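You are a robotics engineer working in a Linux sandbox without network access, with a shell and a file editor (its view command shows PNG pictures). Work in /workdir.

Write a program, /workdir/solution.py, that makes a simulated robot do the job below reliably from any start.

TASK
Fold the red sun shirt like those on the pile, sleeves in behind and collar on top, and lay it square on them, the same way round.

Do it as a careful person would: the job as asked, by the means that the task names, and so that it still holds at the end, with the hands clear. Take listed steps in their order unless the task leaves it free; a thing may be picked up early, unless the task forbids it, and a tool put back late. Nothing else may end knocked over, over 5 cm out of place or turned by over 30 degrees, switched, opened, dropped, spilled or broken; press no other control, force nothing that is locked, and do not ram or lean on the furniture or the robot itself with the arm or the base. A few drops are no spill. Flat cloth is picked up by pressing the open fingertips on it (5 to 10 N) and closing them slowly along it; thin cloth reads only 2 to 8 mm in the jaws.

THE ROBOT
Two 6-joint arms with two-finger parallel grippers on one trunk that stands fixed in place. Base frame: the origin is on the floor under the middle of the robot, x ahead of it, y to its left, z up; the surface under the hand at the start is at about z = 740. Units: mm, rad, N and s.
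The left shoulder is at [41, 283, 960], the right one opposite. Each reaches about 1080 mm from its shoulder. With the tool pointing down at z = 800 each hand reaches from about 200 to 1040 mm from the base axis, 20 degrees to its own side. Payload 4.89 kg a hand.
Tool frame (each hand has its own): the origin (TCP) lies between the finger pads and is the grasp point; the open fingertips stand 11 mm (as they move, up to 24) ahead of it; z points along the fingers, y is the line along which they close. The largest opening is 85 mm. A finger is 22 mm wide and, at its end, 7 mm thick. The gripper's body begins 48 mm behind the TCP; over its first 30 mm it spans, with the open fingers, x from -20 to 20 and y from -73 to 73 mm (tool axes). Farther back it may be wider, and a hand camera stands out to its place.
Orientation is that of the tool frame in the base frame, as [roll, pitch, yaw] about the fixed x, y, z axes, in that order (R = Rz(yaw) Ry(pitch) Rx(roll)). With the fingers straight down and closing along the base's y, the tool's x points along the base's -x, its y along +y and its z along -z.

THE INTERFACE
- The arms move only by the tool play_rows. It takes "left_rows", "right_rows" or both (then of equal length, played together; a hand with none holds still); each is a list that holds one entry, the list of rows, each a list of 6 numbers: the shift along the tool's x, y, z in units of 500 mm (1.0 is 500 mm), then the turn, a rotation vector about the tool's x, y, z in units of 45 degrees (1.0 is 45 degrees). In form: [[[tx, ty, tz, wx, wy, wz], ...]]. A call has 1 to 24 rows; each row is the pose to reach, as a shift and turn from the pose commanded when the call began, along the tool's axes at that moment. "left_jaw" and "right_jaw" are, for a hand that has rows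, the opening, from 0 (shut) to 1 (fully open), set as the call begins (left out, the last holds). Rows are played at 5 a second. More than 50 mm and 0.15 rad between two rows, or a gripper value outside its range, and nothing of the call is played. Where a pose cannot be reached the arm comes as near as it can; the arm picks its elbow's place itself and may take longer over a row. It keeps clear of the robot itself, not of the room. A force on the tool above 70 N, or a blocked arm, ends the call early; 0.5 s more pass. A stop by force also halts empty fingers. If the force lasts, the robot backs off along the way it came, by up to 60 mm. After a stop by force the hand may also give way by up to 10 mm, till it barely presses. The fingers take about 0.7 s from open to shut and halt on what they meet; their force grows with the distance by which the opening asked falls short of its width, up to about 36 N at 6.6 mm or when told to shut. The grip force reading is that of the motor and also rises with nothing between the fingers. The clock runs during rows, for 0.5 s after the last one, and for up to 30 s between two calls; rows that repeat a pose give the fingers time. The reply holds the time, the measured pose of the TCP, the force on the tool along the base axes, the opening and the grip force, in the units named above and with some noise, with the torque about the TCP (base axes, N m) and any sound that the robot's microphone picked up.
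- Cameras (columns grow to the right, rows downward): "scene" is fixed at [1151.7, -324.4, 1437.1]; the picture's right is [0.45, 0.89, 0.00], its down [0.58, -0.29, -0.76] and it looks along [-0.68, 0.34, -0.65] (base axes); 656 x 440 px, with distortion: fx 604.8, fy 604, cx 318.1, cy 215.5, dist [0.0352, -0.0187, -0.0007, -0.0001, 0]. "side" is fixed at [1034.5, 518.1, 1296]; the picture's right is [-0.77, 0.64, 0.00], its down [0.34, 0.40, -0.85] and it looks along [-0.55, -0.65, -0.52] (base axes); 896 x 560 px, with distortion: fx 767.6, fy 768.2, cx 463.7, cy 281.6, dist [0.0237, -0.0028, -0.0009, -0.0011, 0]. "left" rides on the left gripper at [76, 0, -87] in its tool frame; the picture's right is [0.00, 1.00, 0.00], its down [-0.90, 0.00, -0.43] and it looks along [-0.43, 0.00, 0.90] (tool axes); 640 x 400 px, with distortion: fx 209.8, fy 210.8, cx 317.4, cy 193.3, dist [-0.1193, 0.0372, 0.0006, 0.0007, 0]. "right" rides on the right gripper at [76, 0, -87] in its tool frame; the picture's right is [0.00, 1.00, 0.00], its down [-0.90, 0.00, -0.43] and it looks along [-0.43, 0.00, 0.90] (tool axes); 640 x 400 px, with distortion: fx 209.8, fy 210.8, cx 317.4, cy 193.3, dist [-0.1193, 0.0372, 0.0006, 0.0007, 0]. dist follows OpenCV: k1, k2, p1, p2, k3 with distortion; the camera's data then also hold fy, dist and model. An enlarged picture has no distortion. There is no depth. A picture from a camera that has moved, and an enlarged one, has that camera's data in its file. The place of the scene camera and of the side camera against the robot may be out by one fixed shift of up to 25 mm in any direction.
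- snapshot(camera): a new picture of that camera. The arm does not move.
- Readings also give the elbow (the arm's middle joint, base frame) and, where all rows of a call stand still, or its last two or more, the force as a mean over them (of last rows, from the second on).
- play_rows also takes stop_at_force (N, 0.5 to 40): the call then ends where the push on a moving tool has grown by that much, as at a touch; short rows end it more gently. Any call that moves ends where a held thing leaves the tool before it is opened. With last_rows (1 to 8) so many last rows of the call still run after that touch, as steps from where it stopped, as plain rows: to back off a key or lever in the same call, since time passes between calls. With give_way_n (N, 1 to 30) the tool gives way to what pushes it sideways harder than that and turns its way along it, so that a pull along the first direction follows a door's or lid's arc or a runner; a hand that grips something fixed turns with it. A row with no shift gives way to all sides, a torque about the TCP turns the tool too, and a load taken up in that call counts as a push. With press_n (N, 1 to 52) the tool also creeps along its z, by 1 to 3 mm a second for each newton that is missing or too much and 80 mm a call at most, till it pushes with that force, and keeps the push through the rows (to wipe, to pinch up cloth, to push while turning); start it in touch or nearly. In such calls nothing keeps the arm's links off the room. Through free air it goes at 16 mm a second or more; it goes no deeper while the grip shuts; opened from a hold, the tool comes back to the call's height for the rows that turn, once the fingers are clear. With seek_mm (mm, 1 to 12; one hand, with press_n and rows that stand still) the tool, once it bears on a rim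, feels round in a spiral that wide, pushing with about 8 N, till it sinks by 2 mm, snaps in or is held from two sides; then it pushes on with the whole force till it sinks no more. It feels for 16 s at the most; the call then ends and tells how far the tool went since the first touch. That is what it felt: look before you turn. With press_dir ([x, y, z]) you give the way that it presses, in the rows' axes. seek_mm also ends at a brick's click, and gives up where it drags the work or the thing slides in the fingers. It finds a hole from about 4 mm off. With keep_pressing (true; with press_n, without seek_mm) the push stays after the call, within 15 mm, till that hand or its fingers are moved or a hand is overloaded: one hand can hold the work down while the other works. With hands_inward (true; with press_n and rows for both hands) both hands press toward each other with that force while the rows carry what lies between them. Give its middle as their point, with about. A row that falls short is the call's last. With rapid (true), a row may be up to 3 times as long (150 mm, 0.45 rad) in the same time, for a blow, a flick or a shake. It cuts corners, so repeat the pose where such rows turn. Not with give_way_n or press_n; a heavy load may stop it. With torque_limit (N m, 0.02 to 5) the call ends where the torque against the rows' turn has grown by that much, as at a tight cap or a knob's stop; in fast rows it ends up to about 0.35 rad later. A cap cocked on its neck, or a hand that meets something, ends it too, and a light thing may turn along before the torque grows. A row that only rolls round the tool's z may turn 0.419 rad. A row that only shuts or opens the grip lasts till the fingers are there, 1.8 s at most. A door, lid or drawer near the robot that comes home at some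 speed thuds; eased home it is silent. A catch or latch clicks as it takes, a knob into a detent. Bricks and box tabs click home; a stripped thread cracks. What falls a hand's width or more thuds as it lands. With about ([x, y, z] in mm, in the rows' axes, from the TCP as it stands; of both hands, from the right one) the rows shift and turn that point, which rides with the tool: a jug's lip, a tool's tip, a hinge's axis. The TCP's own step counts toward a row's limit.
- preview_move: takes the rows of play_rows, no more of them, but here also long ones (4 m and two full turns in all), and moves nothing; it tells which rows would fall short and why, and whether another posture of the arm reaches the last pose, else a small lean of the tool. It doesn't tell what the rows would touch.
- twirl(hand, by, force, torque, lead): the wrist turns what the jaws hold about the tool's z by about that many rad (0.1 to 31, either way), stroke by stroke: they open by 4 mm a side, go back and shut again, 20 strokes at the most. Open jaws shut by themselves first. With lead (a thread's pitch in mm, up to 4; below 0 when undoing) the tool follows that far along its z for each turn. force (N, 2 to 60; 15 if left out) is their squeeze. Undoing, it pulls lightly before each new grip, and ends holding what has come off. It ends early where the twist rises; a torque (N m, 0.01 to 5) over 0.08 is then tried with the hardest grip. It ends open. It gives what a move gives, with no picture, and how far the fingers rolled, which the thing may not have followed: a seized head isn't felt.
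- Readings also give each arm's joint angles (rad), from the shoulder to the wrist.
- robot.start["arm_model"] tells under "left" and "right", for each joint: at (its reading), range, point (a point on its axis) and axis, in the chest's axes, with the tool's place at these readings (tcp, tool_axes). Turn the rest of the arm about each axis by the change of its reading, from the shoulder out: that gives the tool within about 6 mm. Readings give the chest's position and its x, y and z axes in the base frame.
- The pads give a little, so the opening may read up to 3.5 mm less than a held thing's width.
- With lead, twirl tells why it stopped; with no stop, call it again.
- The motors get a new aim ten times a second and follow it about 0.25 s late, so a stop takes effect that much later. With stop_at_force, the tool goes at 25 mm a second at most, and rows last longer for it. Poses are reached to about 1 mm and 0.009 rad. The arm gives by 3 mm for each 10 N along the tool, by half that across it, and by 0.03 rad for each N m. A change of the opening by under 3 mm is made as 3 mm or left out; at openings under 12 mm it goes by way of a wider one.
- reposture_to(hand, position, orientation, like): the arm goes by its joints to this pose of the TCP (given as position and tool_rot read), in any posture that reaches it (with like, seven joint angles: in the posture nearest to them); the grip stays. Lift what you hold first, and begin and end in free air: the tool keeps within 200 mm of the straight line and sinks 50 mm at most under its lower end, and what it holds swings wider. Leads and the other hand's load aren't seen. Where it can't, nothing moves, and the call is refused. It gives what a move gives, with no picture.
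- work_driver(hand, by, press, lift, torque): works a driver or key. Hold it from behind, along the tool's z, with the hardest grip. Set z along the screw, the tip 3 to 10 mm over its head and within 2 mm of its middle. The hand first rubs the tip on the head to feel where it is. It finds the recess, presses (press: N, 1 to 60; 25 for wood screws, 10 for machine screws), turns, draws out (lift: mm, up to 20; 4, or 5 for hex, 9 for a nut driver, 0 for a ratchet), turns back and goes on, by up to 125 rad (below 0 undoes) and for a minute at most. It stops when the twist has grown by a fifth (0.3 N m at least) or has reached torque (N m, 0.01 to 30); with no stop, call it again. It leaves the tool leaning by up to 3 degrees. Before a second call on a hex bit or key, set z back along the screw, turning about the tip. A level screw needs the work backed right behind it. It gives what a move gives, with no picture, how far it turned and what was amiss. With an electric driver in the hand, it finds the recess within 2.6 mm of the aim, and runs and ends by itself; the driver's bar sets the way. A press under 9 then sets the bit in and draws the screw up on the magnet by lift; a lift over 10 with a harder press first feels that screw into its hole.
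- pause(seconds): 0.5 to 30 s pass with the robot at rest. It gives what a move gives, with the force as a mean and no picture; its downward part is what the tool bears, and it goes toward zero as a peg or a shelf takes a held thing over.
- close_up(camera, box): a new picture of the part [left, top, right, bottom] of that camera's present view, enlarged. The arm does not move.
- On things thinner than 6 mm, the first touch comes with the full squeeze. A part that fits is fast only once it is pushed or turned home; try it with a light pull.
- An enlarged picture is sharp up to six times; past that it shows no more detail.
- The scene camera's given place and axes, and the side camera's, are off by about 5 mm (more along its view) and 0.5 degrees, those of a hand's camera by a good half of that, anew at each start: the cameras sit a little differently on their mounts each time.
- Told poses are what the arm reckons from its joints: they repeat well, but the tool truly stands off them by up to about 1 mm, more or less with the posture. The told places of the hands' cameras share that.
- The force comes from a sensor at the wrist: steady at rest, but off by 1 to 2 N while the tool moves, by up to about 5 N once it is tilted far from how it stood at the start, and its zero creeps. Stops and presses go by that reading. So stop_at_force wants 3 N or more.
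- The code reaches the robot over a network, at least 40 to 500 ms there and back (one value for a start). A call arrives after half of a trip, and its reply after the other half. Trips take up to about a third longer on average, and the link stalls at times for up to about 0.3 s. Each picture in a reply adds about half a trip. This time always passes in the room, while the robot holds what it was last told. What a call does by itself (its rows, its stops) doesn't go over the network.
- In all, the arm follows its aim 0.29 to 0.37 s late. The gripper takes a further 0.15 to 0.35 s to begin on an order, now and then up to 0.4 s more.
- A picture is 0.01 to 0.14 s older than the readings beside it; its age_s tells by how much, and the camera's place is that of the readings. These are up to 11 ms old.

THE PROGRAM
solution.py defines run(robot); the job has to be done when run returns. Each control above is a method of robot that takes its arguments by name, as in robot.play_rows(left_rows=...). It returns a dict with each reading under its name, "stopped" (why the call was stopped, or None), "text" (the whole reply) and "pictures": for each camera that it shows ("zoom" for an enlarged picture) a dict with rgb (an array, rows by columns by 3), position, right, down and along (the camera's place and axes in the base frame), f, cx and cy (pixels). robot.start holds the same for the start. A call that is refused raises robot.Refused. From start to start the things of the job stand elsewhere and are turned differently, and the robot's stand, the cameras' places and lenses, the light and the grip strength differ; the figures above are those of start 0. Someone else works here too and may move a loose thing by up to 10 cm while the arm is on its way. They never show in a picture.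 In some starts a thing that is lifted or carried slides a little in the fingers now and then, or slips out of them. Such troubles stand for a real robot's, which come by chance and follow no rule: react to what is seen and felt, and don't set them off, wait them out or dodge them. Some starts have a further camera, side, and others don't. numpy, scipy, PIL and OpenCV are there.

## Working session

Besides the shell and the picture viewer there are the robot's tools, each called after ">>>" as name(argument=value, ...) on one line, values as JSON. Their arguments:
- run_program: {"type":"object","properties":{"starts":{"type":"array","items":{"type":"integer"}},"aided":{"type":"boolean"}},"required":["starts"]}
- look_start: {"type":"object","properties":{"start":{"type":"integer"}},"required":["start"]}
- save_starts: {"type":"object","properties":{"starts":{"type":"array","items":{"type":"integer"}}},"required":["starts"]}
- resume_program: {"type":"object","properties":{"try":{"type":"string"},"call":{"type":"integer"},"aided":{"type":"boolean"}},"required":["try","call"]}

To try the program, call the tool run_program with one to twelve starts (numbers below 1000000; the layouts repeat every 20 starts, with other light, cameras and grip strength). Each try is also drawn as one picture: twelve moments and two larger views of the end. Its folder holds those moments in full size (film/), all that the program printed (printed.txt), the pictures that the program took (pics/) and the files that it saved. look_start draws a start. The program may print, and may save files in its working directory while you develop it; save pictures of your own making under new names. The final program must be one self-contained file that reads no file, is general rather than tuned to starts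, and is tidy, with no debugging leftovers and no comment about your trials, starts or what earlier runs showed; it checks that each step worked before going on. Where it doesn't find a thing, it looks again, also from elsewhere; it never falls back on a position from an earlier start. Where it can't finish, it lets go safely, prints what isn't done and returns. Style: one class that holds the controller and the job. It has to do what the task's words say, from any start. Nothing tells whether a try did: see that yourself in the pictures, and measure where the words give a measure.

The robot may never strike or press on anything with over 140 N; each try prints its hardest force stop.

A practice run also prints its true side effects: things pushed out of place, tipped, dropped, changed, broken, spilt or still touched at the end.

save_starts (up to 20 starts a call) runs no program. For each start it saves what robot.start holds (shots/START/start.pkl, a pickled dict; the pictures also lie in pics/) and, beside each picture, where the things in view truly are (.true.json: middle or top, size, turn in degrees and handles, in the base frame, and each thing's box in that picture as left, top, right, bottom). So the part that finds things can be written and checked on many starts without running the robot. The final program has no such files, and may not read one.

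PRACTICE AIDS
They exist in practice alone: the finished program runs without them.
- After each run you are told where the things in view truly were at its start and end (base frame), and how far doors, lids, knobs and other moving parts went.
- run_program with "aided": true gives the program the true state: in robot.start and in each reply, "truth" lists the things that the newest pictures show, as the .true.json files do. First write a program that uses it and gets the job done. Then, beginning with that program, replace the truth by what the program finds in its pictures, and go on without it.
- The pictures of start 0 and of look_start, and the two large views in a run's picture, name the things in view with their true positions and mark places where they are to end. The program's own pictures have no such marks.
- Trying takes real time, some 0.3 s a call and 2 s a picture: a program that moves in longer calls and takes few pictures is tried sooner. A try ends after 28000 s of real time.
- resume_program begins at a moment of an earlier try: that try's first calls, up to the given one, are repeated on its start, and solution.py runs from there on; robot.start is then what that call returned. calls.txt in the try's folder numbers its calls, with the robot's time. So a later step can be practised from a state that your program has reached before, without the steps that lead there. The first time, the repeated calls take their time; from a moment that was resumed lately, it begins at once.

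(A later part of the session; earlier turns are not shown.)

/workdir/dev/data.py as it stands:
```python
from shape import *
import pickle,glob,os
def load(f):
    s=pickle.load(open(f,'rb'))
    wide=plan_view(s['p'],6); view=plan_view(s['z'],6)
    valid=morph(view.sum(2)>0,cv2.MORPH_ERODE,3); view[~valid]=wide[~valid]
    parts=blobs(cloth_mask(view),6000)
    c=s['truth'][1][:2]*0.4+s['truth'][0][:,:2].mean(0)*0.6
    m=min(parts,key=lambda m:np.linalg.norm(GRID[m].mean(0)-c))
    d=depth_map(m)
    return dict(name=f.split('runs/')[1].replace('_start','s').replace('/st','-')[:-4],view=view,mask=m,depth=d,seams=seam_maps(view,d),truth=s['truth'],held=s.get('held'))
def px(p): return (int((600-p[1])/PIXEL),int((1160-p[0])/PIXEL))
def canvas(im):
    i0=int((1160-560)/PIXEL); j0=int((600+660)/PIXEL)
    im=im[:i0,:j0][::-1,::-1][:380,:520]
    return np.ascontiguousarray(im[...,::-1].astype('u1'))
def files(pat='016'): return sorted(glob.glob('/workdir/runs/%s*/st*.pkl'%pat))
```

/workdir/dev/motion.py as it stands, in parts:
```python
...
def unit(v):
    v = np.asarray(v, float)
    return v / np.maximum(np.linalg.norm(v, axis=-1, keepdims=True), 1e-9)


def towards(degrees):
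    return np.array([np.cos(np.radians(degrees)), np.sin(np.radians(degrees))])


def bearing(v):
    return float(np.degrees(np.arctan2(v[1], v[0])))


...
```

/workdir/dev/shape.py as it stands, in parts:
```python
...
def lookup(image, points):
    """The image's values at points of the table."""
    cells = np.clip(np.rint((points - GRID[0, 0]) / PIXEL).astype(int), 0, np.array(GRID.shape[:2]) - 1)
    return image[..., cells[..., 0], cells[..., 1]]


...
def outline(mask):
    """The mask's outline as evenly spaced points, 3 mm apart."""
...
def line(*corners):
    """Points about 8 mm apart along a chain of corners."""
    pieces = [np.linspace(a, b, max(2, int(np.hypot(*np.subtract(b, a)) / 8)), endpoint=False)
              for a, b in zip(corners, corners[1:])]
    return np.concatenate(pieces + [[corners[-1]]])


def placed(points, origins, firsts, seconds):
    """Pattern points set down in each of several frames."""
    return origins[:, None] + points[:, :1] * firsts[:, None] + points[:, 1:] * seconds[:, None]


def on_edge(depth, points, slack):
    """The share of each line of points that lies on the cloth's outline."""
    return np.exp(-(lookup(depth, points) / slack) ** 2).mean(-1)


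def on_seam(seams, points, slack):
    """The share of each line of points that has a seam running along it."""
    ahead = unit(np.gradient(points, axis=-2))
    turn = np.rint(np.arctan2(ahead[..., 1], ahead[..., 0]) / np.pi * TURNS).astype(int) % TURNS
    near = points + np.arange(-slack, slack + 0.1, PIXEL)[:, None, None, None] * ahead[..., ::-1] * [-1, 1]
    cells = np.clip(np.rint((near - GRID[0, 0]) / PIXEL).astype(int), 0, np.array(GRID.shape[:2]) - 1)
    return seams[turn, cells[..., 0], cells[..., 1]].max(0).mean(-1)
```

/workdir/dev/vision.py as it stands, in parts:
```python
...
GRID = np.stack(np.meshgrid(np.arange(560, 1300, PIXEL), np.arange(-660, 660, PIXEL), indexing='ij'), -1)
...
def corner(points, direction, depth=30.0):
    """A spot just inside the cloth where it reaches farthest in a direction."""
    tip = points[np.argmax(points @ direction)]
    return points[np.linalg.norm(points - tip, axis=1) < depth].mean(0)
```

View /workdir/dev/m.png

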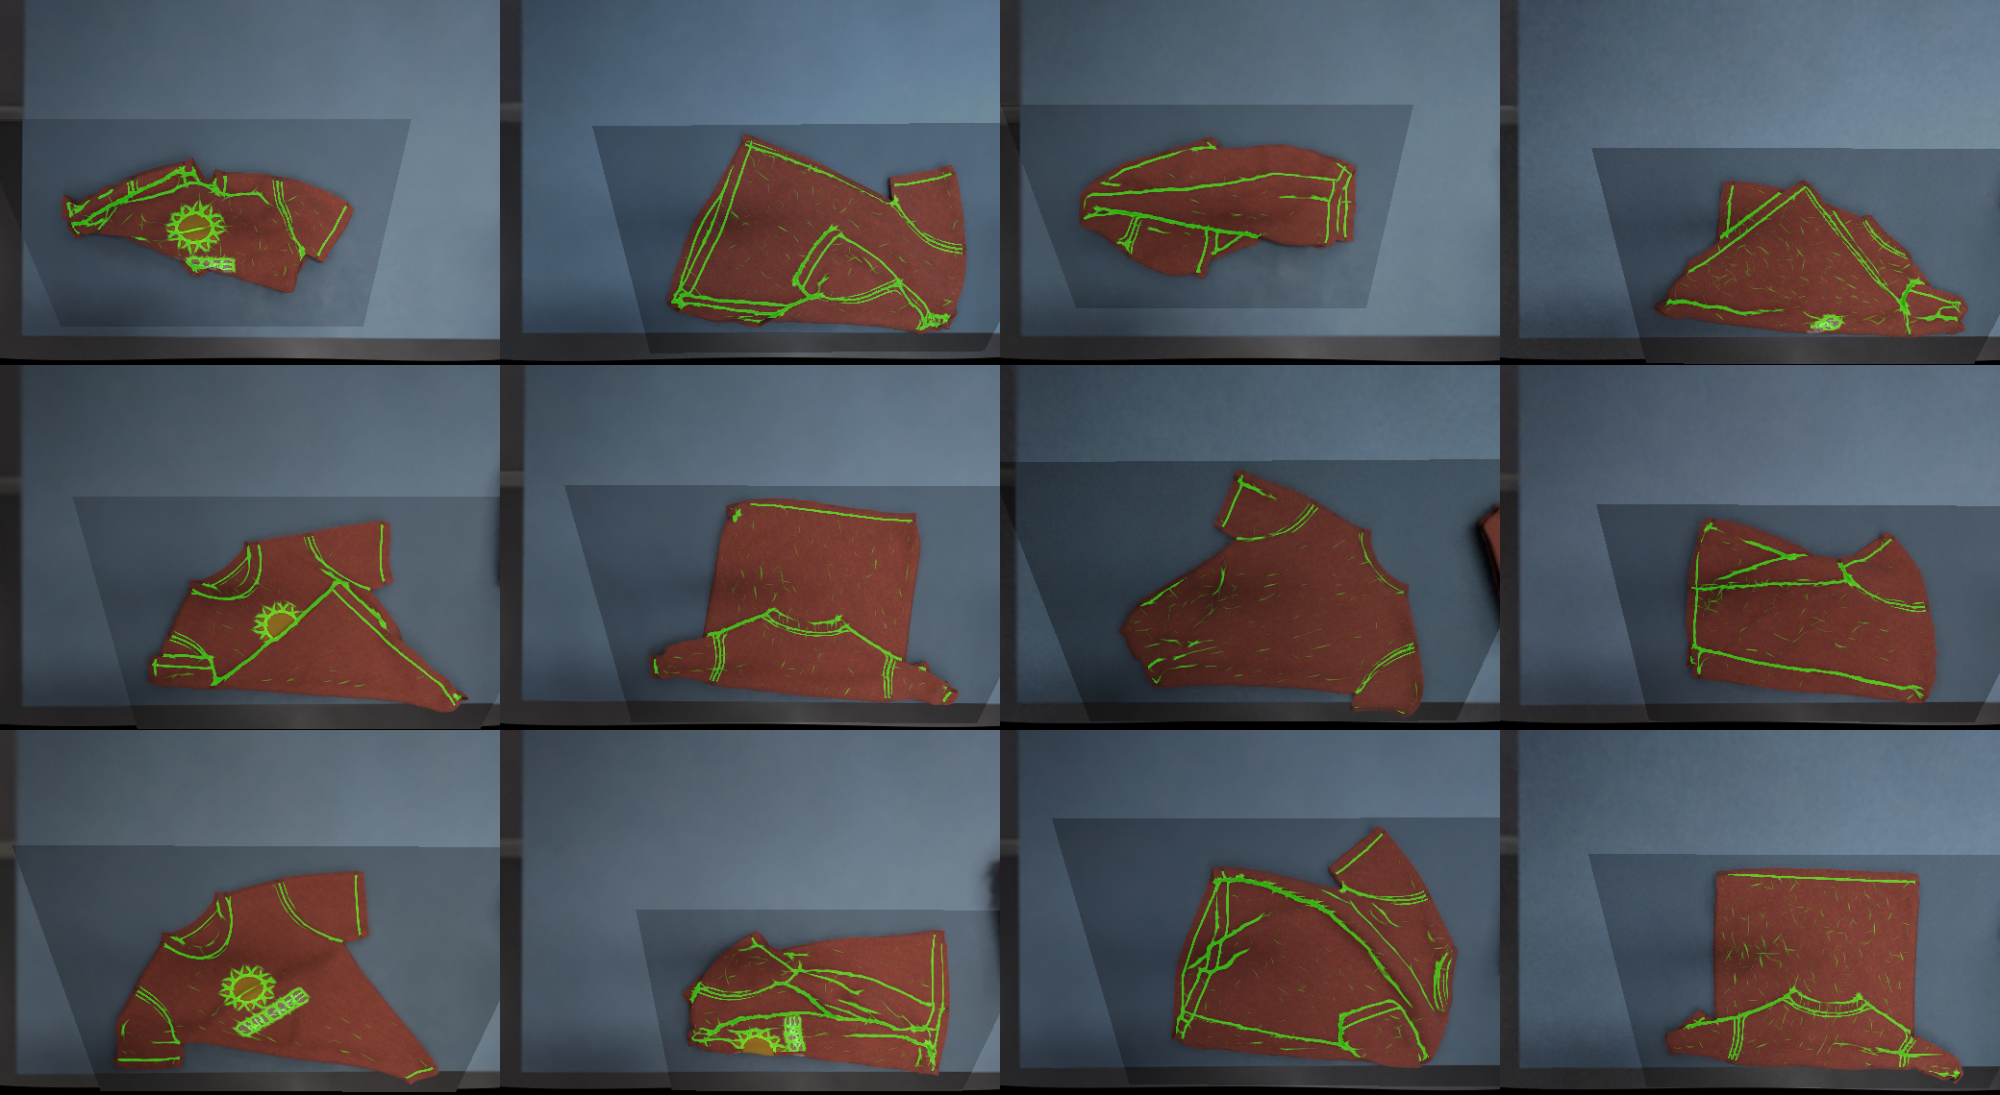

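```bash
cd /workdir/dev; cat >> shape.py <<'EOF'


def sleeve_scores(ring, depth, seams):
    origins, firsts, seconds = [], [], []
    turning = np.sign(np.sum(ring[:, 0] * np.roll(ring[:, 1], -1) - ring[:, 1] * np.roll(ring[:, 0], -1)))
    for way in (1, -1):
        chord = unit(np.roll(ring, -20 * way, 0) - np.roll(ring, -3 * way, 0))
        inward = turning * way * chord[:, ::-1] * [-1, 1]
        for off in np.radians([-7, 0, 7]):
            origins.append(ring)
            firsts.append(chord * np.cos(off) + inward * np.sin(off))
            seconds.append(inward * np.cos(off) - chord * np.sin(off))
    frames = [np.concatenate(part) for part in (origins, firsts, seconds)]
    put = lambda *corners: placed(line(*corners), *frames)
    parts = np.array([on_edge(depth, put((0, 0), (95, 0)), 6),
                      on_edge(depth, put((0, 0), (6, 133)), 10),
                      on_edge(depth, put((98, 8), (104, 36)), 10),
                      on_seam(seams, put((10, 12), (85, 12)), 4.5),
                      on_seam(seams, put((14, 131), (49, 121), (75, 99), (92, 72)), 9),
                      1 - on_seam(seams, put((10, 50), (80, 40)), 15),
                      (lookup(depth, put((120, 0), (125, 15))) < 0).mean(-1)])
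    return frames, parts
EOF
cat > t6.py <<'EOF'
from data import *
import pickle
D=[load(f) for f in files()]
for s in D: s['view']=s['view'].astype('u1'); s['seams']=(s['seams']*255).astype('u1')
pickle.dump(D,open('/tmp/D.pkl','wb'))
EOF
python3 t6.py; cat > t7.py <<'EOF'
from data import *
D=pickle.load(open('/tmp/D.pkl','rb'))
W=np.array([2,2,1,2,3,1,0.5]);W/=W.sum()
out=[]
for s in D:
    if s['name'].endswith('-01') and not s['name'].startswith('016s0'): continue
    ring=outline(s['mask']); fr,parts=sleeve_scores(ring,s['depth'],s['seams']/np.float32(255)); sc=W@parts
    for _ in range(3):
        k=sc.argmax()
        if sc[k]<0.52: break
        e=np.linalg.norm(s['truth'][0][2:,:2]-fr[0][k],axis=1).min()
        out.append((sc[k],s['name'],e,parts[:,k].round(1).tolist(),fr[0][k].round().tolist()))
        sc=np.where(np.linalg.norm(fr[0]-fr[0][k],axis=1)<130,0,sc)
for o in sorted(out,reverse=True): print('%.2f'%o[0],o[1][3:],'%3.0f'%o[2],'OK ' if o[2]<40 else '---',*o[3])
EOF
python3 t7.py
```

```text
0.95 s10-06  10 OK  0.9 0.9 0.9 1.0 1.0 1.0 1.0
0.93 s4-05  18 OK  0.9 0.8 0.9 1.0 1.0 1.0 0.7
0.90 s1-04  15 OK  0.9 0.5 1.0 1.0 1.0 1.0 1.0
0.89 s9-03  14 OK  0.9 0.7 1.0 1.0 0.8 1.0 1.0
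0.88 s11-04  13 OK  1.0 0.4 1.0 1.0 1.0 1.0 1.0
0.87 s5-05  14 OK  0.9 0.8 0.8 1.0 0.8 1.0 0.7
0.84 s11-02  18 OK  0.8 0.5 0.8 1.0 0.9 1.0 1.0
0.84 s4-08  16 OK  1.0 0.5 1.0 1.0 0.8 1.0 1.0
0.83 s1-04  13 OK  0.8 0.7 0.7 0.9 0.8 1.0 1.0
0.80 s0-04  15 OK  0.8 0.9 0.8 1.0 0.6 1.0 0.7
0.80 s1-08  17 OK  0.8 0.8 0.6 0.7 0.9 1.0 0.7
0.80 s10-08  11 OK  0.8 0.8 0.7 0.9 0.7 1.0 1.0
0.79 s9-07 110 --- 1.0 0.1 0.8 1.0 0.9 1.0 1.0
0.78 s11-04  19 OK  0.8 0.7 0.9 1.0 0.6 0.8 1.0
0.76 s9-05  10 OK  0.4 0.8 0.8 1.0 0.8 1.0 0.7
0.76 s6-03  15 OK  1.0 0.5 1.0 1.0 0.4 1.0 1.0
0.75 s5-04 171 --- 0.9 0.4 0.1 1.0 0.9 1.0 0.3
0.74 s1-02  11 OK  0.8 0.8 0.8 1.0 0.3 1.0 1.0
0.74 s7-08  10 OK  0.9 0.5 0.8 1.0 0.5 1.0 0.7
0.73 s1-05  31 OK  0.7 0.9 0.5 0.6 0.7 1.0 1.0
0.73 s6-05 113 --- 0.9 0.5 0.2 1.0 0.8 1.0 0.7
0.72 s6-04 136 --- 1.0 0.1 0.2 1.0 0.9 1.0 0.3
0.71 s6-07 105 --- 1.0 0.2 0.2 1.0 0.7 1.0 0.7
0.71 s11-03  95 --- 0.9 0.3 0.8 1.0 0.5 1.0 1.0
0.70 s11-05  40 OK  0.7 0.8 0.6 0.7 0.5 1.0 0.7
0.70 s6-05  47 --- 0.8 0.1 0.2 0.9 1.0 1.0 0.3
0.69 s0-06  14 OK  0.7 0.7 0.8 1.0 0.4 1.0 0.7
0.68 s10-04  16 OK  0.4 0.9 0.2 0.9 0.7 0.8 0.7
0.68 s9-02  14 OK  0.8 0.6 1.0 1.0 0.2 1.0 1.0
0.67 s7-03  24 OK  0.6 0.2 0.6 0.9 0.9 0.7 0.7
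0.67 s0-01  41 --- 1.0 0.1 0.2 0.6 1.0 1.0 0.3
0.67 s0-02   9 OK  0.7 0.8 0.7 1.0 0.2 1.0 1.0
0.66 s9-05 188 --- 1.0 0.1 0.1 1.0 0.8 0.9 0.0
0.66 s7-07  10 OK  0.6 0.6 0.9 1.0 0.4 0.5 1.0
0.66 s7-03 255 --- 0.7 0.1 0.7 0.9 0.8 0.5 1.0
0.66 s3-06  51 --- 0.9 0.1 0.9 0.3 0.9 0.8 1.0
0.66 s4-04  14 OK  0.7 0.9 0.1 1.0 0.6 0.6 0.0
0.65 s4-06 343 --- 1.0 0.1 0.1 1.0 0.8 1.0 0.0
0.65 s1-02 208 --- 0.7 0.1 0.5 0.9 0.9 0.4 1.0
0.65 s11-06  13 OK  0.8 1.0 0.7 0.8 0.1 1.0 0.7
0.65 s1-06  10 OK  0.7 0.3 0.9 1.0 0.4 0.6 1.0
0.64 s10-05  39 OK  0.8 0.1 0.6 0.8 0.7 1.0 1.0
0.63 s5-07  71 --- 0.9 0.1 0.9 0.1 0.9 1.0 1.0
0.63 s6-02  21 OK  1.0 0.1 0.2 0.9 0.8 0.8 0.3
0.63 s4-07 271 --- 1.0 0.1 0.3 1.0 0.5 1.0 0.7
0.62 s5-08  22 OK  0.5 0.2 0.3 0.8 0.8 1.0 1.0
0.62 s6-06 171 --- 0.9 0.1 0.1 0.9 0.9 0.4 0.0
0.62 s7-04  65 --- 0.9 0.1 0.3 0.8 0.6 1.0 0.7
0.62 s11-02 125 --- 0.8 0.1 0.6 0.8 0.6 1.0 1.0
0.62 s1-04 286 --- 0.6 0.1 0.5 0.9 0.7 1.0 1.0
0.62 s9-02 251 --- 0.8 0.1 0.7 0.0 1.0 1.0 1.0
0.61 s4-06  33 OK  0.3 0.9 0.5 0.5 0.7 1.0 0.0
0.61 s6-06 106 --- 1.0 0.3 0.1 0.6 0.7 1.0 0.3
0.61 s3-06 281 --- 1.0 0.5 0.2 0.7 0.5 0.7 0.7
0.61 s4-03   9 OK  0.7 0.2 0.7 1.0 0.4 0.9 1.0
0.61 s6-06 202 --- 1.0 0.1 0.1 0.9 0.7 0.8 0.0
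0.60 s4-08 273 --- 0.9 0.1 1.0 1.0 0.4 0.4 1.0
0.60 s3-05 299 --- 0.9 0.1 0.3 0.7 0.7 1.0 0.3
0.60 s5-06 113 --- 0.8 0.1 0.6 0.8 0.6 0.6 1.0
0.60 s0-01  84 --- 0.8 0.1 0.7 0.6 0.8 0.6 1.0
0.60 s1-03  14 OK  0.6 0.4 0.5 0.9 0.5 0.8 1.0
0.60 s4-06 171 --- 0.9 0.1 0.2 0.8 0.5 0.9 1.0
0.60 s4-03 203 --- 0.5 0.2 0.4 0.3 1.0 1.0 0.7
0.60 s2-03  42 --- 0.9 0.4 0.4 0.1 0.7 1.0 1.0
0.59 s5-06 339 --- 0.9 0.1 1.0 1.0 0.1 1.0 1.0
0.59 s3-03 130 --- 0.9 0.1 0.8 1.0 0.2 1.0 1.0
0.59 s7-08 123 --- 0.9 0.1 0.2 1.0 0.5 1.0 0.0
0.59 s4-05 242 --- 1.0 0.1 0.9 1.0 0.4 0.1 1.0
0.59 s1-05  90 --- 0.6 0.1 0.9 0.7 0.6 0.8 1.0
0.59 s7-04 277 --- 0.9 0.4 0.2 1.0 0.4 0.7 0.3
0.59 s2-03 188 --- 1.0 0.1 0.2 0.9 0.7 0.4 0.3
0.59 s0-03 308 --- 1.0 0.1 1.0 1.0 0.1 1.0 1.0
0.59 s5-06 243 --- 0.9 0.9 0.1 1.0 0.0 1.0 0.3
0.59 s0-02 204 --- 1.0 0.1 0.8 0.0 0.8 1.0 1.0
0.59 s7-04 182 --- 1.0 0.1 1.0 0.9 0.1 1.0 1.0
0.59 s4-04 296 --- 0.5 0.1 0.9 0.5 1.0 0.3 1.0
0.59 s4-04 118 --- 0.9 0.1 0.4 0.5 0.8 0.7 0.7
0.59 s5-04 350 --- 0.7 0.9 0.5 0.7 0.1 1.0 1.0
0.59 s2-05 365 --- 1.0 0.1 1.0 1.0 0.0 1.0 1.0
0.58 s10-03  15 OK  0.9 0.1 0.3 0.5 0.9 0.4 0.7
0.58 s9-07  11 OK  0.7 0.4 0.9 0.9 0.1 0.9 1.0
0.58 s5-02 226 --- 0.9 0.2 0.7 0.8 0.4 0.6 1.0
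0.58 s10-04 192 --- 0.7 0.1 0.6 0.2 0.8 1.0 1.0
0.58 s10-06 216 --- 0.9 0.2 0.9 1.0 0.0 1.0 1.0
0.58 s5-04 250 --- 0.9 0.1 0.2 1.0 0.5 0.8 0.3
0.58 s4-05 138 --- 1.0 0.1 1.0 1.0 0.0 0.9 1.0
0.58 s6-07 230 --- 0.9 0.3 1.0 1.0 0.0 0.8 1.0
0.57 s5-02  63 --- 0.7 0.1 0.1 0.4 0.9 0.9 1.0
0.57 s1-05 264 --- 1.0 0.1 1.0 1.0 0.0 1.0 1.0
0.57 s5-03  90 --- 0.9 0.1 0.8 1.0 0.1 0.9 1.0
0.57 s0-07 303 --- 1.0 0.1 1.0 1.0 0.0 1.0 1.0
0.57 s11-07 328 --- 1.0 0.1 1.0 1.0 0.0 1.0 1.0
0.57 s0-03 212 --- 1.0 0.1 0.2 0.2 1.0 1.0 0.0
0.57 s6-05 114 --- 0.5 0.1 0.0 0.9 0.9 1.0 0.0
0.57 s1-03  76 --- 0.9 0.1 1.0 1.0 0.0 1.0 1.0
0.57 s11-05 234 --- 1.0 0.1 1.0 1.0 0.0 1.0 1.0
0.57 s3-02  11 OK  0.9 0.1 1.0 0.8 0.3 0.7 1.0
0.57 s7-05  72 --- 1.0 0.1 0.1 0.6 0.7 0.9 0.3
0.57 s10-07 249 --- 1.0 0.1 1.0 1.0 0.0 1.0 1.0
0.57 s1-07 314 --- 0.9 0.1 1.0 1.0 0.0 1.0 1.0
0.57 s9-07 237 --- 0.9 0.1 1.0 0.0 0.7 1.0 1.0
0.57 s5-07  85 --- 0.8 0.1 0.6 0.5 0.6 1.0 1.0
0.57 s4-08  81 --- 1.0 0.1 0.5 0.1 0.7 1.0 1.0
0.57 s7-07 103 --- 0.8 0.1 0.6 1.0 0.2 1.0 1.0
0.57 s10-02  84 --- 0.7 0.2 0.5 0.7 0.4 0.9 1.0
0.56 s11-06 197 --- 0.9 0.1 0.9 1.0 0.0 1.0 1.0
0.56 s7-07 157 --- 0.8 0.1 0.5 0.9 0.3 0.9 1.0
0.56 s4-02 128 --- 0.8 0.1 0.7 0.4 0.7 0.5 1.0
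0.56 s5-02 125 --- 0.8 0.1 0.9 0.2 0.9 0.0 1.0
0.56 s7-05 173 --- 1.0 0.1 1.0 0.9 0.0 1.0 1.0
0.56 s1-03 204 --- 0.6 0.1 0.5 0.0 1.0 1.0 1.0
0.56 s7-08 253 --- 1.0 0.1 1.0 0.8 0.1 1.0 1.0
0.56 s2-04  90 --- 1.0 0.1 0.8 1.0 0.1 0.9 1.0
0.56 s3-05  14 OK  0.9 0.1 0.4 0.8 0.3 1.0 1.0
0.55 s5-05 178 --- 0.9 0.1 1.0 0.7 0.2 0.9 1.0
0.55 s7-05 173 --- 1.0 0.1 0.2 0.8 0.5 0.6 0.3
0.55 s3-02  44 --- 0.9 0.1 0.3 0.0 0.9 0.8 0.7
0.55 s0-03  28 OK  0.2 0.9 0.4 0.5 0.4 1.0 1.0
0.55 s7-06 308 --- 0.9 0.1 1.0 1.0 0.0 1.0 1.0
0.55 s4-07  33 OK  0.8 0.2 0.0 0.7 0.7 1.0 0.0
0.55 s2-03  90 --- 0.8 0.1 0.3 0.0 1.0 0.8 1.0
0.55 s1-02 189 --- 0.7 0.1 0.4 0.5 0.7 0.7 1.0
0.55 s1-07 199 --- 1.0 0.1 0.2 0.0 0.9 1.0 0.3
0.55 s3-05  87 --- 0.9 0.1 0.8 1.0 0.0 1.0 1.0
0.55 s0-05 315 --- 0.9 0.1 1.0 0.9 0.0 1.0 1.0
0.55 s11-03 105 --- 0.5 0.1 0.4 0.7 0.6 1.0 1.0
0.55 s9-04  65 --- 0.7 0.1 0.6 0.4 0.6 1.0 1.0
0.54 s5-05 109 --- 0.9 0.1 0.3 0.1 0.7 1.0 1.0
0.54 s10-02 221 --- 0.8 0.1 0.9 0.9 0.0 1.0 1.0
0.54 s5-03 303 --- 0.7 0.9 0.3 0.5 0.1 1.0 1.0
0.54 s4-02 159 --- 0.9 0.1 0.8 1.0 0.0 0.7 1.0
0.54 s9-03 180 --- 0.9 0.1 0.3 0.8 0.2 0.9 1.0
0.53 s2-02 206 --- 0.5 0.1 0.5 0.0 1.0 0.9 1.0
0.53 s9-06 294 --- 0.9 0.1 0.9 0.8 0.0 1.0 1.0
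0.53 s4-02 143 --- 0.9 0.1 0.9 0.0 0.9 0.0 1.0
0.53 s11-07 197 --- 1.0 0.1 0.2 0.0 0.9 1.0 0.3
0.53 s7-06 291 --- 0.7 0.2 0.4 0.4 0.6 1.0 1.0
0.53 s11-03 100 --- 0.9 0.1 0.3 0.4 0.6 1.0 0.7
0.53 s4-03  40 OK  0.6 0.1 0.6 0.6 0.6 0.8 1.0
0.53 s5-08 132 --- 0.9 0.1 0.4 0.5 0.5 0.8 0.7
0.53 s3-03 165 --- 0.9 0.1 0.1 0.0 1.0 1.0 0.0
0.53 s10-06  80 --- 0.8 0.1 0.9 0.1 0.6 1.0 1.0
0.53 s6-02  65 --- 0.9 0.1 0.4 0.3 0.8 0.6 0.7
0.53 s3-04 248 --- 1.0 0.1 0.7 0.0 0.6 0.9 1.0
0.52 s4-07 327 --- 0.8 0.7 0.4 0.5 0.0 1.0 1.0
0.52 s6-07  79 --- 0.9 0.1 0.1 0.6 0.8 0.2 0.0
0.52 s5-08 152 --- 0.5 0.1 0.6 0.5 0.6 1.0 1.0
0.52 s3-06 329 --- 1.0 0.5 0.3 0.9 0.1 0.3 0.7
0.52 s2-04 221 --- 0.4 0.1 0.0 1.0 0.7 1.0 0.0
```

```bash
cd /workdir/dev; python3 - <<'EOF'
s=open('shape.py').read()
s=s[:s.index('def sleeve_scores')]+'''def sleeve_scores(ring, depth, seams):
    chord = lambda steps: np.concatenate([unit(np.roll(ring, way * steps, 0) - ring) for way in (1, -1)])
    frames = np.concatenate([ring, ring]), chord(22), chord(-38)
    put = lambda *corners: placed(line(*corners), *frames)
    opening = np.degrees(np.arccos(np.clip((frames[1] * frames[2]).sum(1), -1, 1)))
    parts = np.array([np.exp(-((opening - 86) / 28) ** 4) * (lookup(depth, put((40, 40), (41, 41))[:, 0]) > 0),
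                      on_edge(depth, put((0, 0), (90, 0)), 6),
                      on_edge(depth, put((0, 0), (0, 133)), 9),
                      on_edge(depth, put((96, 8), (100, 36)), 14),
                      on_seam(seams, put((10, 12), (75, 12)), 4.5),
                      on_seam(seams, put((8, 131), (43, 121), (70, 99), (88, 72)), 12),
                      1 - on_seam(seams, put((12, 50), (70, 42)), 15)])
    return frames, parts
'''
open('shape.py','w').write(s)
s=open('t7.py').read()
s=s.replace("W=np.array([2,2,1,2,3,1,0.5]);W/=W.sum()","FL=np.array([0,0,0,0.5,0,0.2,0.3])[:,None]").replace("sc=W@parts","sc=(FL+(1-FL)*parts).prod(0)").replace("<0.52","<0.17")
s=s.replace("print('%.2f'%o[0],o[1][3:],'%3.0f'%o[2],'OK ' if o[2]<40 else '---',*o[3])","print('%.2f'%o[0],o[1][3:],'OK;' if o[2]<40 else '--- %.0f %s %s\\n'%(o[2],o[3],o[4]),end=' ')")
open('t7.py','w').write(s)
EOF
python3 t7.py
```

```text
0.84 s1-04 OK; 0.81 s4-05 OK; 0.73 s11-04 OK; 0.72 s4-08 OK; 0.71 s10-06 OK; 0.70 s9-03 OK; 0.69 s6-03 OK; 0.65 s9-02 OK; 0.65 s5-05 OK; 0.64 s7-08 OK; 0.61 s1-04 OK; 0.59 s11-02 OK; 0.58 s1-08 OK; 0.57 s0-04 OK; 0.51 s0-06 OK; 0.49 s10-08 OK; 0.46 s9-07 OK; 0.46 s0-04 OK; 0.41 s10-04 --- 284 [0.9, 1.0, 1.0, 0.3, 1.0, 0.7, 0.9] [871.0, 94.0]
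 0.40 s4-06 OK; 0.40 s10-02 OK; 0.40 s9-05 OK; 0.38 s11-06 OK; 0.36 s5-04 --- 171 [0.9, 0.9, 0.9, 0.2, 0.9, 0.8, 1.0] [912.0, 188.0]
 0.36 s4-04 OK; 0.36 s11-05 OK; 0.36 s1-06 OK; 0.33 s7-07 OK; 0.30 s1-06 OK; 0.30 s11-04 OK; 0.28 s1-02 OK; 0.25 s3-06 --- 281 [1.0, 1.0, 0.9, 0.3, 0.8, 0.4, 1.0] [842.0, -93.0]
 0.25 s5-02 --- 226 [0.7, 1.0, 0.9, 0.9, 0.8, 0.5, 0.9] [879.0, 54.0]
 0.23 s1-05 OK; 0.22 s5-06 OK; 0.21 s10-04 OK; 0.20 s11-03 OK; 0.19 s0-02 OK; 0.19 s5-05 --- 269 [0.9, 1.0, 0.9, 0.2, 0.9, 0.5, 0.7] [945.0, 265.0]
 0.18 s7-06 OK; 0.18 s5-06 --- 78 [0.6, 1.0, 0.9, 0.3, 0.9, 0.5, 1.0] [635.0, -68.0]
 0.18 s7-03 OK; 
```

```bash
cd /workdir/dev; python3 - <<'EOF'
s=open('shape.py').read()
s=s[:s.index('def sleeve_scores')]+'''class Frame:
    """A place on the table with a direction: u runs along it, v to its left."""

    def __init__(self, origin, angle):
        self.origin, self.angle = np.asarray(origin, float), angle
        self.axes = np.array([towards(angle), towards(angle + 90)])

    def point(self, uv):
        return self.origin + np.asarray(uv, float) @ self.axes

    def local(self, xy):
        return (xy - self.origin) @ self.axes.T


def find_sleeves(sight):
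    """The likeliest sleeves that lie out over the table, best first, as (score, spot near the cuff's upper end).

    A sleeve is a square corner of the outline with a stitched cuff on one side and the armhole behind it."""
    ring = outline(sight.mask)
    chord = lambda steps: np.concatenate([unit(np.roll(ring, way * steps, 0) - ring) for way in (1, -1)])
    tips, cuffs, tops = np.concatenate([ring, ring]), chord(22), chord(-38)
    put = lambda *corners: placed(line(*corners), tips, cuffs, tops)
    edge = lambda slack, *corners: on_edge(sight.depth, put(*corners), slack)
    seam = lambda slack, *corners: on_seam(sight.seams, put(*corners), slack)
    opening = np.degrees(np.arccos(np.clip((cuffs * tops).sum(1), -1, 1)))
    armhole = np.maximum(seam(12, (8, 131), (43, 121), (70, 99), (88, 72)),
                         0.8 * seam(12, (6, 126), (40, 98), (68, 68), (84, 42)))
    score = (np.exp(-((opening - 86) / 28) ** 4) * (lookup(sight.depth, tips + 40 * (cuffs + tops)) > 0)
             * edge(6, (0, 0), (90, 0)) * edge(9, (0, 0), (0, 133)) * seam(4.5, (10, 12), (75, 12))
             * (0.4 + 0.6 * edge(14, (96, 8), (100, 36))) * (0.2 + 0.8 * armhole)
             * (1 - 0.7 * seam(15, (12, 45), (55, 38))) * (1 - 0.7 * seam(6, (115, 12), (150, 12))))
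    found = []
    for _ in range(3):
        k = np.argmax(score)
        found.append((score[k], tips[k] + 15 * cuffs[k] + 14 * tops[k]))
        score = np.where(np.linalg.norm(tips - tips[k], axis=1) < 130, 0, score)
    return found


def find_hem(sight, angle):
    """A whole, straight hem that faces about that way: (score, its left and right corner seen from the shirt)."""
    best = 0.0, None
    for facing in angle + np.arange(-40, 41, 10):
        left, right = (sight.points[np.argmax(sight.points @ towards(facing + off))] for off in (45, -45))
        width = np.linalg.norm(left - right)
        if not 255 < width < 345:
            continue
        frame = Frame(right, bearing(left - right))
        score = (on_edge(sight.depth, frame.point(line((0, 0), (width, 0))), 22)
                 * on_seam(sight.seams, frame.point(line((25, 10), (width - 25, 10)))[None], 15)[0]
                 * (lookup(sight.depth, frame.point(line((25, 30), (25, 130), (width - 25, 130), (width - 25, 30)))) > 0).mean() ** 3)
        if score > best[0]:
            best = score, [corner(sight.points, towards(frame.angle - 90 + off), 26) for off in (45, -45)]
    return best


COLLAR = line((8, -58), (11, -50), (2, -28), (0, 0), (2, 28), (11, 50), (8, 58))
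SHOULDER = line((3, 64), (-26, 124))
SIDE = line((-195, 157), (-380, 157))
OUTLINES = ((COLLAR, 7), (SHOULDER, 8), (SHOULDER * [1, -1], 8), (SIDE, 14), (SIDE * [1, -1], 14))


def fit_outlines(depth, frame, outlines, reach, swing):
    """The frame nearby in which the outlines (points, slack) lie best on the cloth's, and how well each does."""
    for shrink in (1.0, 0.2):
        steps = np.linspace(-shrink, shrink, 15)
        shifts = np.stack(np.meshgrid(steps * reach, steps * reach, steps * swing), -1).reshape(-1, 3)
        origins, angles = frame.origin + shifts[:, :2], frame.angle + shifts[:, 2]
        fits = np.array([on_edge(depth, placed(points, origins, towards(angles).T, towards(angles + 90).T), slack)
                         for points, slack in outlines])
        k = np.argmax(fits.sum(0))
        frame = Frame(origins[k], angles[k])
    return frame, fits[:, k]


def fit_shirt(sight):
    """The frame of a shirt that lies flat with its collar away from the robot, and how well it lies."""
    far = sight.points[sight.points[:, 0] > sight.points[:, 0].max() - 50]
    frame, fits = fit_outlines(sight.depth, Frame([far[:, 0].max() - 20, far[:, 1].mean()], 0), OUTLINES, 45, 21)
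    local = frame.local(sight.points)
    hem = -np.percentile(local[np.abs(local[:, 1]) < 100, 0], 0.2)
    chest = frame.point(np.stack(np.mgrid[-220:-45:3, -95:96:3], -1))
    creases = lookup(sight.seams, chest).max(0).mean()
    return frame, fits, hem, creases
'''
open('shape.py','w').write(s)
EOF
cat > t7.py <<'EOF'
from data import *
from types import SimpleNamespace as NS
D=pickle.load(open('/tmp/D.pkl','rb'))+[load(f) for f in files('017')]
out=[];H=[];Fl=[]
for s in D:
    if s['name'].endswith('-01') and not s['name'].startswith('016s0'): continue
    g=NS(mask=s['mask'],depth=s['depth'],seams=s['seams']/np.float32(255) if s['seams'].dtype=='u1' else s['seams'],points=GRID[s['mask']])
    for sc,p in find_sleeves(g):
        e=np.linalg.norm(s['truth'][0][2:,:2]-p,axis=1).min()
        if sc>0.06: out.append((sc,s['name'][3:],e))
    sc,c=find_hem(g,0)
    if sc>0.1: H.append((sc,s['name'][3:],max(np.linalg.norm(s['truth'][0][:2,:2]-p,axis=1).min() for p in c)))
    fr,fits,hem,cr=fit_shirt(g)
    if fits.mean()>0.45: Fl.append('%s %s hem %.0f crease %.3f neck err %s ang %.1f'%(s['name'],fits.round(2),hem,cr,(fr.origin-s['truth'][1][:2]).round(),fr.angle))
for L in (out,H): print(*['%.2f %s%s;'%(o[0],o[1],'' if o[2]<40 else ' XX') for o in sorted(L,reverse=True)],'\n')
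print(*Fl,sep='\n')
EOF
time python3 t7.py
```

```text
0.84 s1-04; 0.76 s4-05; 0.71 s11-04; 0.69 s9-03; 0.69 s4-08; 0.67 s6-03; 0.64 s9-02; 0.63 s10-06; 0.63 s7-08; 0.63 s5-05; 0.61 s1-04; 0.58 s11-02; 0.57 s1-08; 0.56 s0-04; 0.50 s0-06; 0.49 s1-02; 0.48 s10-08; 0.47 s11-06; 0.45 s0-04; 0.45 s9-07; 0.44 s0-02; 0.41 s1-06; 0.41 s7-07; 0.40 s9-05; 0.40 s10-02; 0.38 s4-06; 0.36 s11-03; 0.36 s1-06; 0.33 s11-04; 0.32 s2-04; 0.32 s11-05; 0.28 s10-04 XX; 0.27 s4-04; 0.27 s5-02 XX; 0.26 s5-06; 0.26 s5-04 XX; 0.21 s1-05; 0.19 s7-02 XX; 0.19 s10-04; 0.17 s5-05 XX; 0.16 s6-04 XX; 0.15 s4-08 XX; 0.14 s5-06 XX; 0.14 s4-04 XX; 0.14 s2-03 XX; 0.14 s10-07; 0.13 s7-03; 0.13 s3-06 XX; 0.13 s4-06; 0.13 s3-06 XX; 0.12 s7-06; 0.12 s3-02 XX; 0.12 s4-08 XX; 0.12 s11-06; 0.12 s3-05 XX; 0.11 s7-06 XX; 0.11 s11-08; 0.10 s1-05 XX; 0.10 s4-07; 0.10 s5-04 XX; 0.10 s4-02 XX; 0.10 s7-04 XX; 0.10 s9-07 XX; 0.09 s5-08; 0.09 s0-03 XX; 0.09 s0-06 XX; 0.09 s4-02; 0.09 s5-06 XX; 0.09 s1-03; 0.09 s7-06 XX; 0.09 s11-05 XX; 0.08 s10-07 XX; 0.08 s11-03 XX; 0.08 s7-04 XX; 0.08 s0-03 XX; 0.08 s6-06 XX; 0.07 s7-08 XX; 0.07 s5-03 XX; 0.07 s11-08 XX; 0.07 s3-06 XX; 0.07 s7-05 XX; 0.07 s4-05 XX; 0.07 s10-08 XX; 0.07 s0-03; 0.07 s1-04 XX; 0.07 s0-06 XX; 0.07 s11-02 XX; 0.06 s2-05 XX; 0.06 s9-05 XX; 0.06 s5-04 XX; 0.06 s4-03 XX; 0.06 s0-03 XX; 0.06 s0-05 XX; 0.06 s4-07 XX; 0.06 s0-07 XX; 0.06 s4-07 XX; 0.06 s1-08 XX; 0.06 s5-05 XX; 0.06 s10-07 XX; 

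0.99 s11-07; 0.97 s0-07; 0.96 s0-05; 0.95 s11-05; 0.94 s0-03; 0.94 s2-05; 0.89 s10-07; 0.88 s9-06; 0.88 s4-05; 0.82 s1-07; 0.75 s7-08; 0.45 s7-04 XX; 0.41 s7-07 XX; 0.39 s3-04 XX; 0.35 s6-04 XX; 0.35 s4-04 XX; 0.35 s7-05 XX; 0.32 s6-05 XX; 0.32 s4-08 XX; 0.31 s5-04 XX; 0.31 s1-05; 0.29 s7-06 XX; 0.27 s6-06 XX; 0.26 s5-02 XX; 0.26 s6-07 XX; 0.26 s5-06 XX; 0.22 s10-04 XX; 0.19 s10-05; 0.18 s3-06 XX; 0.17 s1-06 XX; 0.17 s5-03 XX; 0.15 s9-03 XX; 0.15 s3-03 XX; 0.14 s5-05 XX; 0.12 s2-04; 0.11 s3-05 XX; 0.10 s0-06 XX; 0.10 s4-02 XX; 

016s0-01 [0.62 0.91 0.81 0.   0.  ] hem 182 crease 0.132 neck err [ 76. -98.] ang 19.8
016s0-02 [0.68 0.94 0.72 0.   0.  ] hem 172 crease 0.105 neck err [ -2. -55.] ang -5.4
016s0-04 [0.89 0.99 0.7  0.9  0.89] hem 373 crease 0.160 neck err [-2. -0.] ang -3.0
016s0-05 [0.69 0.24 0.68 0.29 0.49] hem 319 crease 0.061 neck err [189.  21.] ang 4.8
016s0-06 [0.94 0.99 0.86 0.98 0.95] hem 374 crease 0.157 neck err [-3. -3.] ang -4.8
016s0-07 [0.66 0.27 0.64 0.33 0.52] hem 322 crease 0.049 neck err [198.   6.] ang 3.0
016s1-03 [0.92 0.84 0.97 0.   0.14] hem 221 crease 0.045 neck err [-2. -6.] ang 7.8
016s1-04 [0.71 0.93 0.79 0.15 0.48] hem 343 crease 0.036 neck err [  46. -101.] ang 14.4
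016s1-05 [0.3  0.24 0.99 0.66 0.52] hem 362 crease 0.085 neck err [321. -89.] ang -2.4
016s1-06 [0.69 0.79 0.46 0.78 0.92] hem 367 crease 0.013 neck err [-3. 12.] ang -3.6
016s1-07 [0.65 0.46 0.63 0.27 0.53] hem 311 crease 0.058 neck err [190.   7.] ang 2.4
016s1-08 [0.71 0.98 0.87 0.73 0.78] hem 373 crease 0.023 neck err [-8. 12.] ang -0.0
016s10-06 [0.64 0.9  0.5  0.13 0.38] hem 284 crease 0.108 neck err [  49. -115.] ang 13.2
016s10-07 [0.39 0.23 0.99 0.43 0.66] hem 354 crease 0.001 neck err [298. -64.] ang 3.0
016s10-08 [0.91 0.78 0.96 0.39 0.82] hem 371 crease 0.128 neck err [0. 1.] ang 0.6
016s11-03 [0.44 0.89 0.97 0.2  0.  ] hem 209 crease 0.107 neck err [ 105. -163.] ang -12.6
016s11-04 [0.64 0.81 0.75 0.14 0.45] hem 331 crease 0.122 neck err [  52. -110.] ang 16.2
016s11-05 [0.35 0.2  0.99 0.54 0.73] hem 371 crease 0.001 neck err [343. -66.] ang 3.0
016s11-06 [0.69 0.86 0.76 0.57 0.9 ] hem 369 crease 0.125 neck err [-6. 12.] ang -1.8
016s11-07 [0.19 0.41 0.94 0.13 0.61] hem 330 crease 0.077 neck err [123.  45.] ang 23.4
016s11-08 [0.89 0.87 0.98 0.92 0.94] hem 377 crease 0.133 neck err [-5.  4.] ang -6.0
016s2-04 [0.78 0.42 0.9  0.2  0.12] hem 219 crease 0.068 neck err [ 77. 178.] ang -7.8
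016s2-05 [0.64 0.32 0.63 0.3  0.63] hem 324 crease 0.060 neck err [212.  55.] ang 7.8
016s3-03 [0.51 0.91 0.96 0.14 0.  ] hem 287 crease 0.101 neck err [ 220. -181.] ang 19.8
016s3-04 [0.52 0.96 0.35 0.13 0.64] hem 302 crease 0.090 neck err [  92. -204.] ang 0.0
016s3-05 [0.61 0.73 0.76 0.14 0.25] hem 252 crease 0.141 neck err [ 189. -230.] ang 0.0
016s4-03 [0.56 0.84 0.86 0.   0.  ] hem 159 crease 0.070 neck err [21. 78.] ang -9.0
016s4-07 [0.62 0.46 0.76 0.54 0.13] hem 278 crease 0.067 neck err [233. 235.] ang -7.8
016s4-08 [0.32 0.   0.95 0.87 0.14] hem 366 crease 0.170 neck err [201. 196.] ang -7.2
016s5-07 [0.37 0.   0.97 0.   0.98] hem 319 crease 0.101 neck err [14. 45.] ang -21.0
016s5-08 [0.56 0.   0.93 0.   0.97] hem 339 crease 0.096 neck err [256. -50.] ang -22.8
016s6-06 [0.61 0.97 0.59 0.   0.11] hem 196 crease 0.167 neck err [ 122. -233.] ang 1.2
016s7-02 [0.45 0.99 0.91 0.13 0.  ] hem 203 crease 0.069 neck err [  80. -301.] ang -10.2
016s7-07 [0.6  0.34 0.79 0.54 0.13] hem 368 crease 0.141 neck err [140. 129.] ang -24.6
016s7-08 [0.68 0.35 0.75 0.48 0.13] hem 282 crease 0.059 neck err [272. 217.] ang -15.0
016s9-03 [0.72 0.25 0.81 0.47 0.13] hem 350 crease 0.026 neck err [121. 164.] ang -17.4
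016s9-04 [0.43 0.97 0.6  0.5  0.38] hem 382 crease 0.135 neck err [355.  67.] ang 3.0
016s9-05 [0.58 0.8  0.95 0.   0.55] hem 345 crease 0.101 neck err [24. 88.] ang -11.4
016s9-06 [0.48 0.43 0.65 0.46 0.75] hem 369 crease 0.039 neck err [286.  78.] ang 10.2
016s9-07 [0.43 0.93 0.94 0.96 0.92] hem 370 crease 0.003 neck err [-11.  16.] ang -4.8
017s0-06 [0.98 0.87 0.97 0.98 0.96] hem 421 crease 0.005 neck err [-5.  2.] ang 3.0
real	0m4.916s
user	0m4.044s
sys	0m1.005s
```

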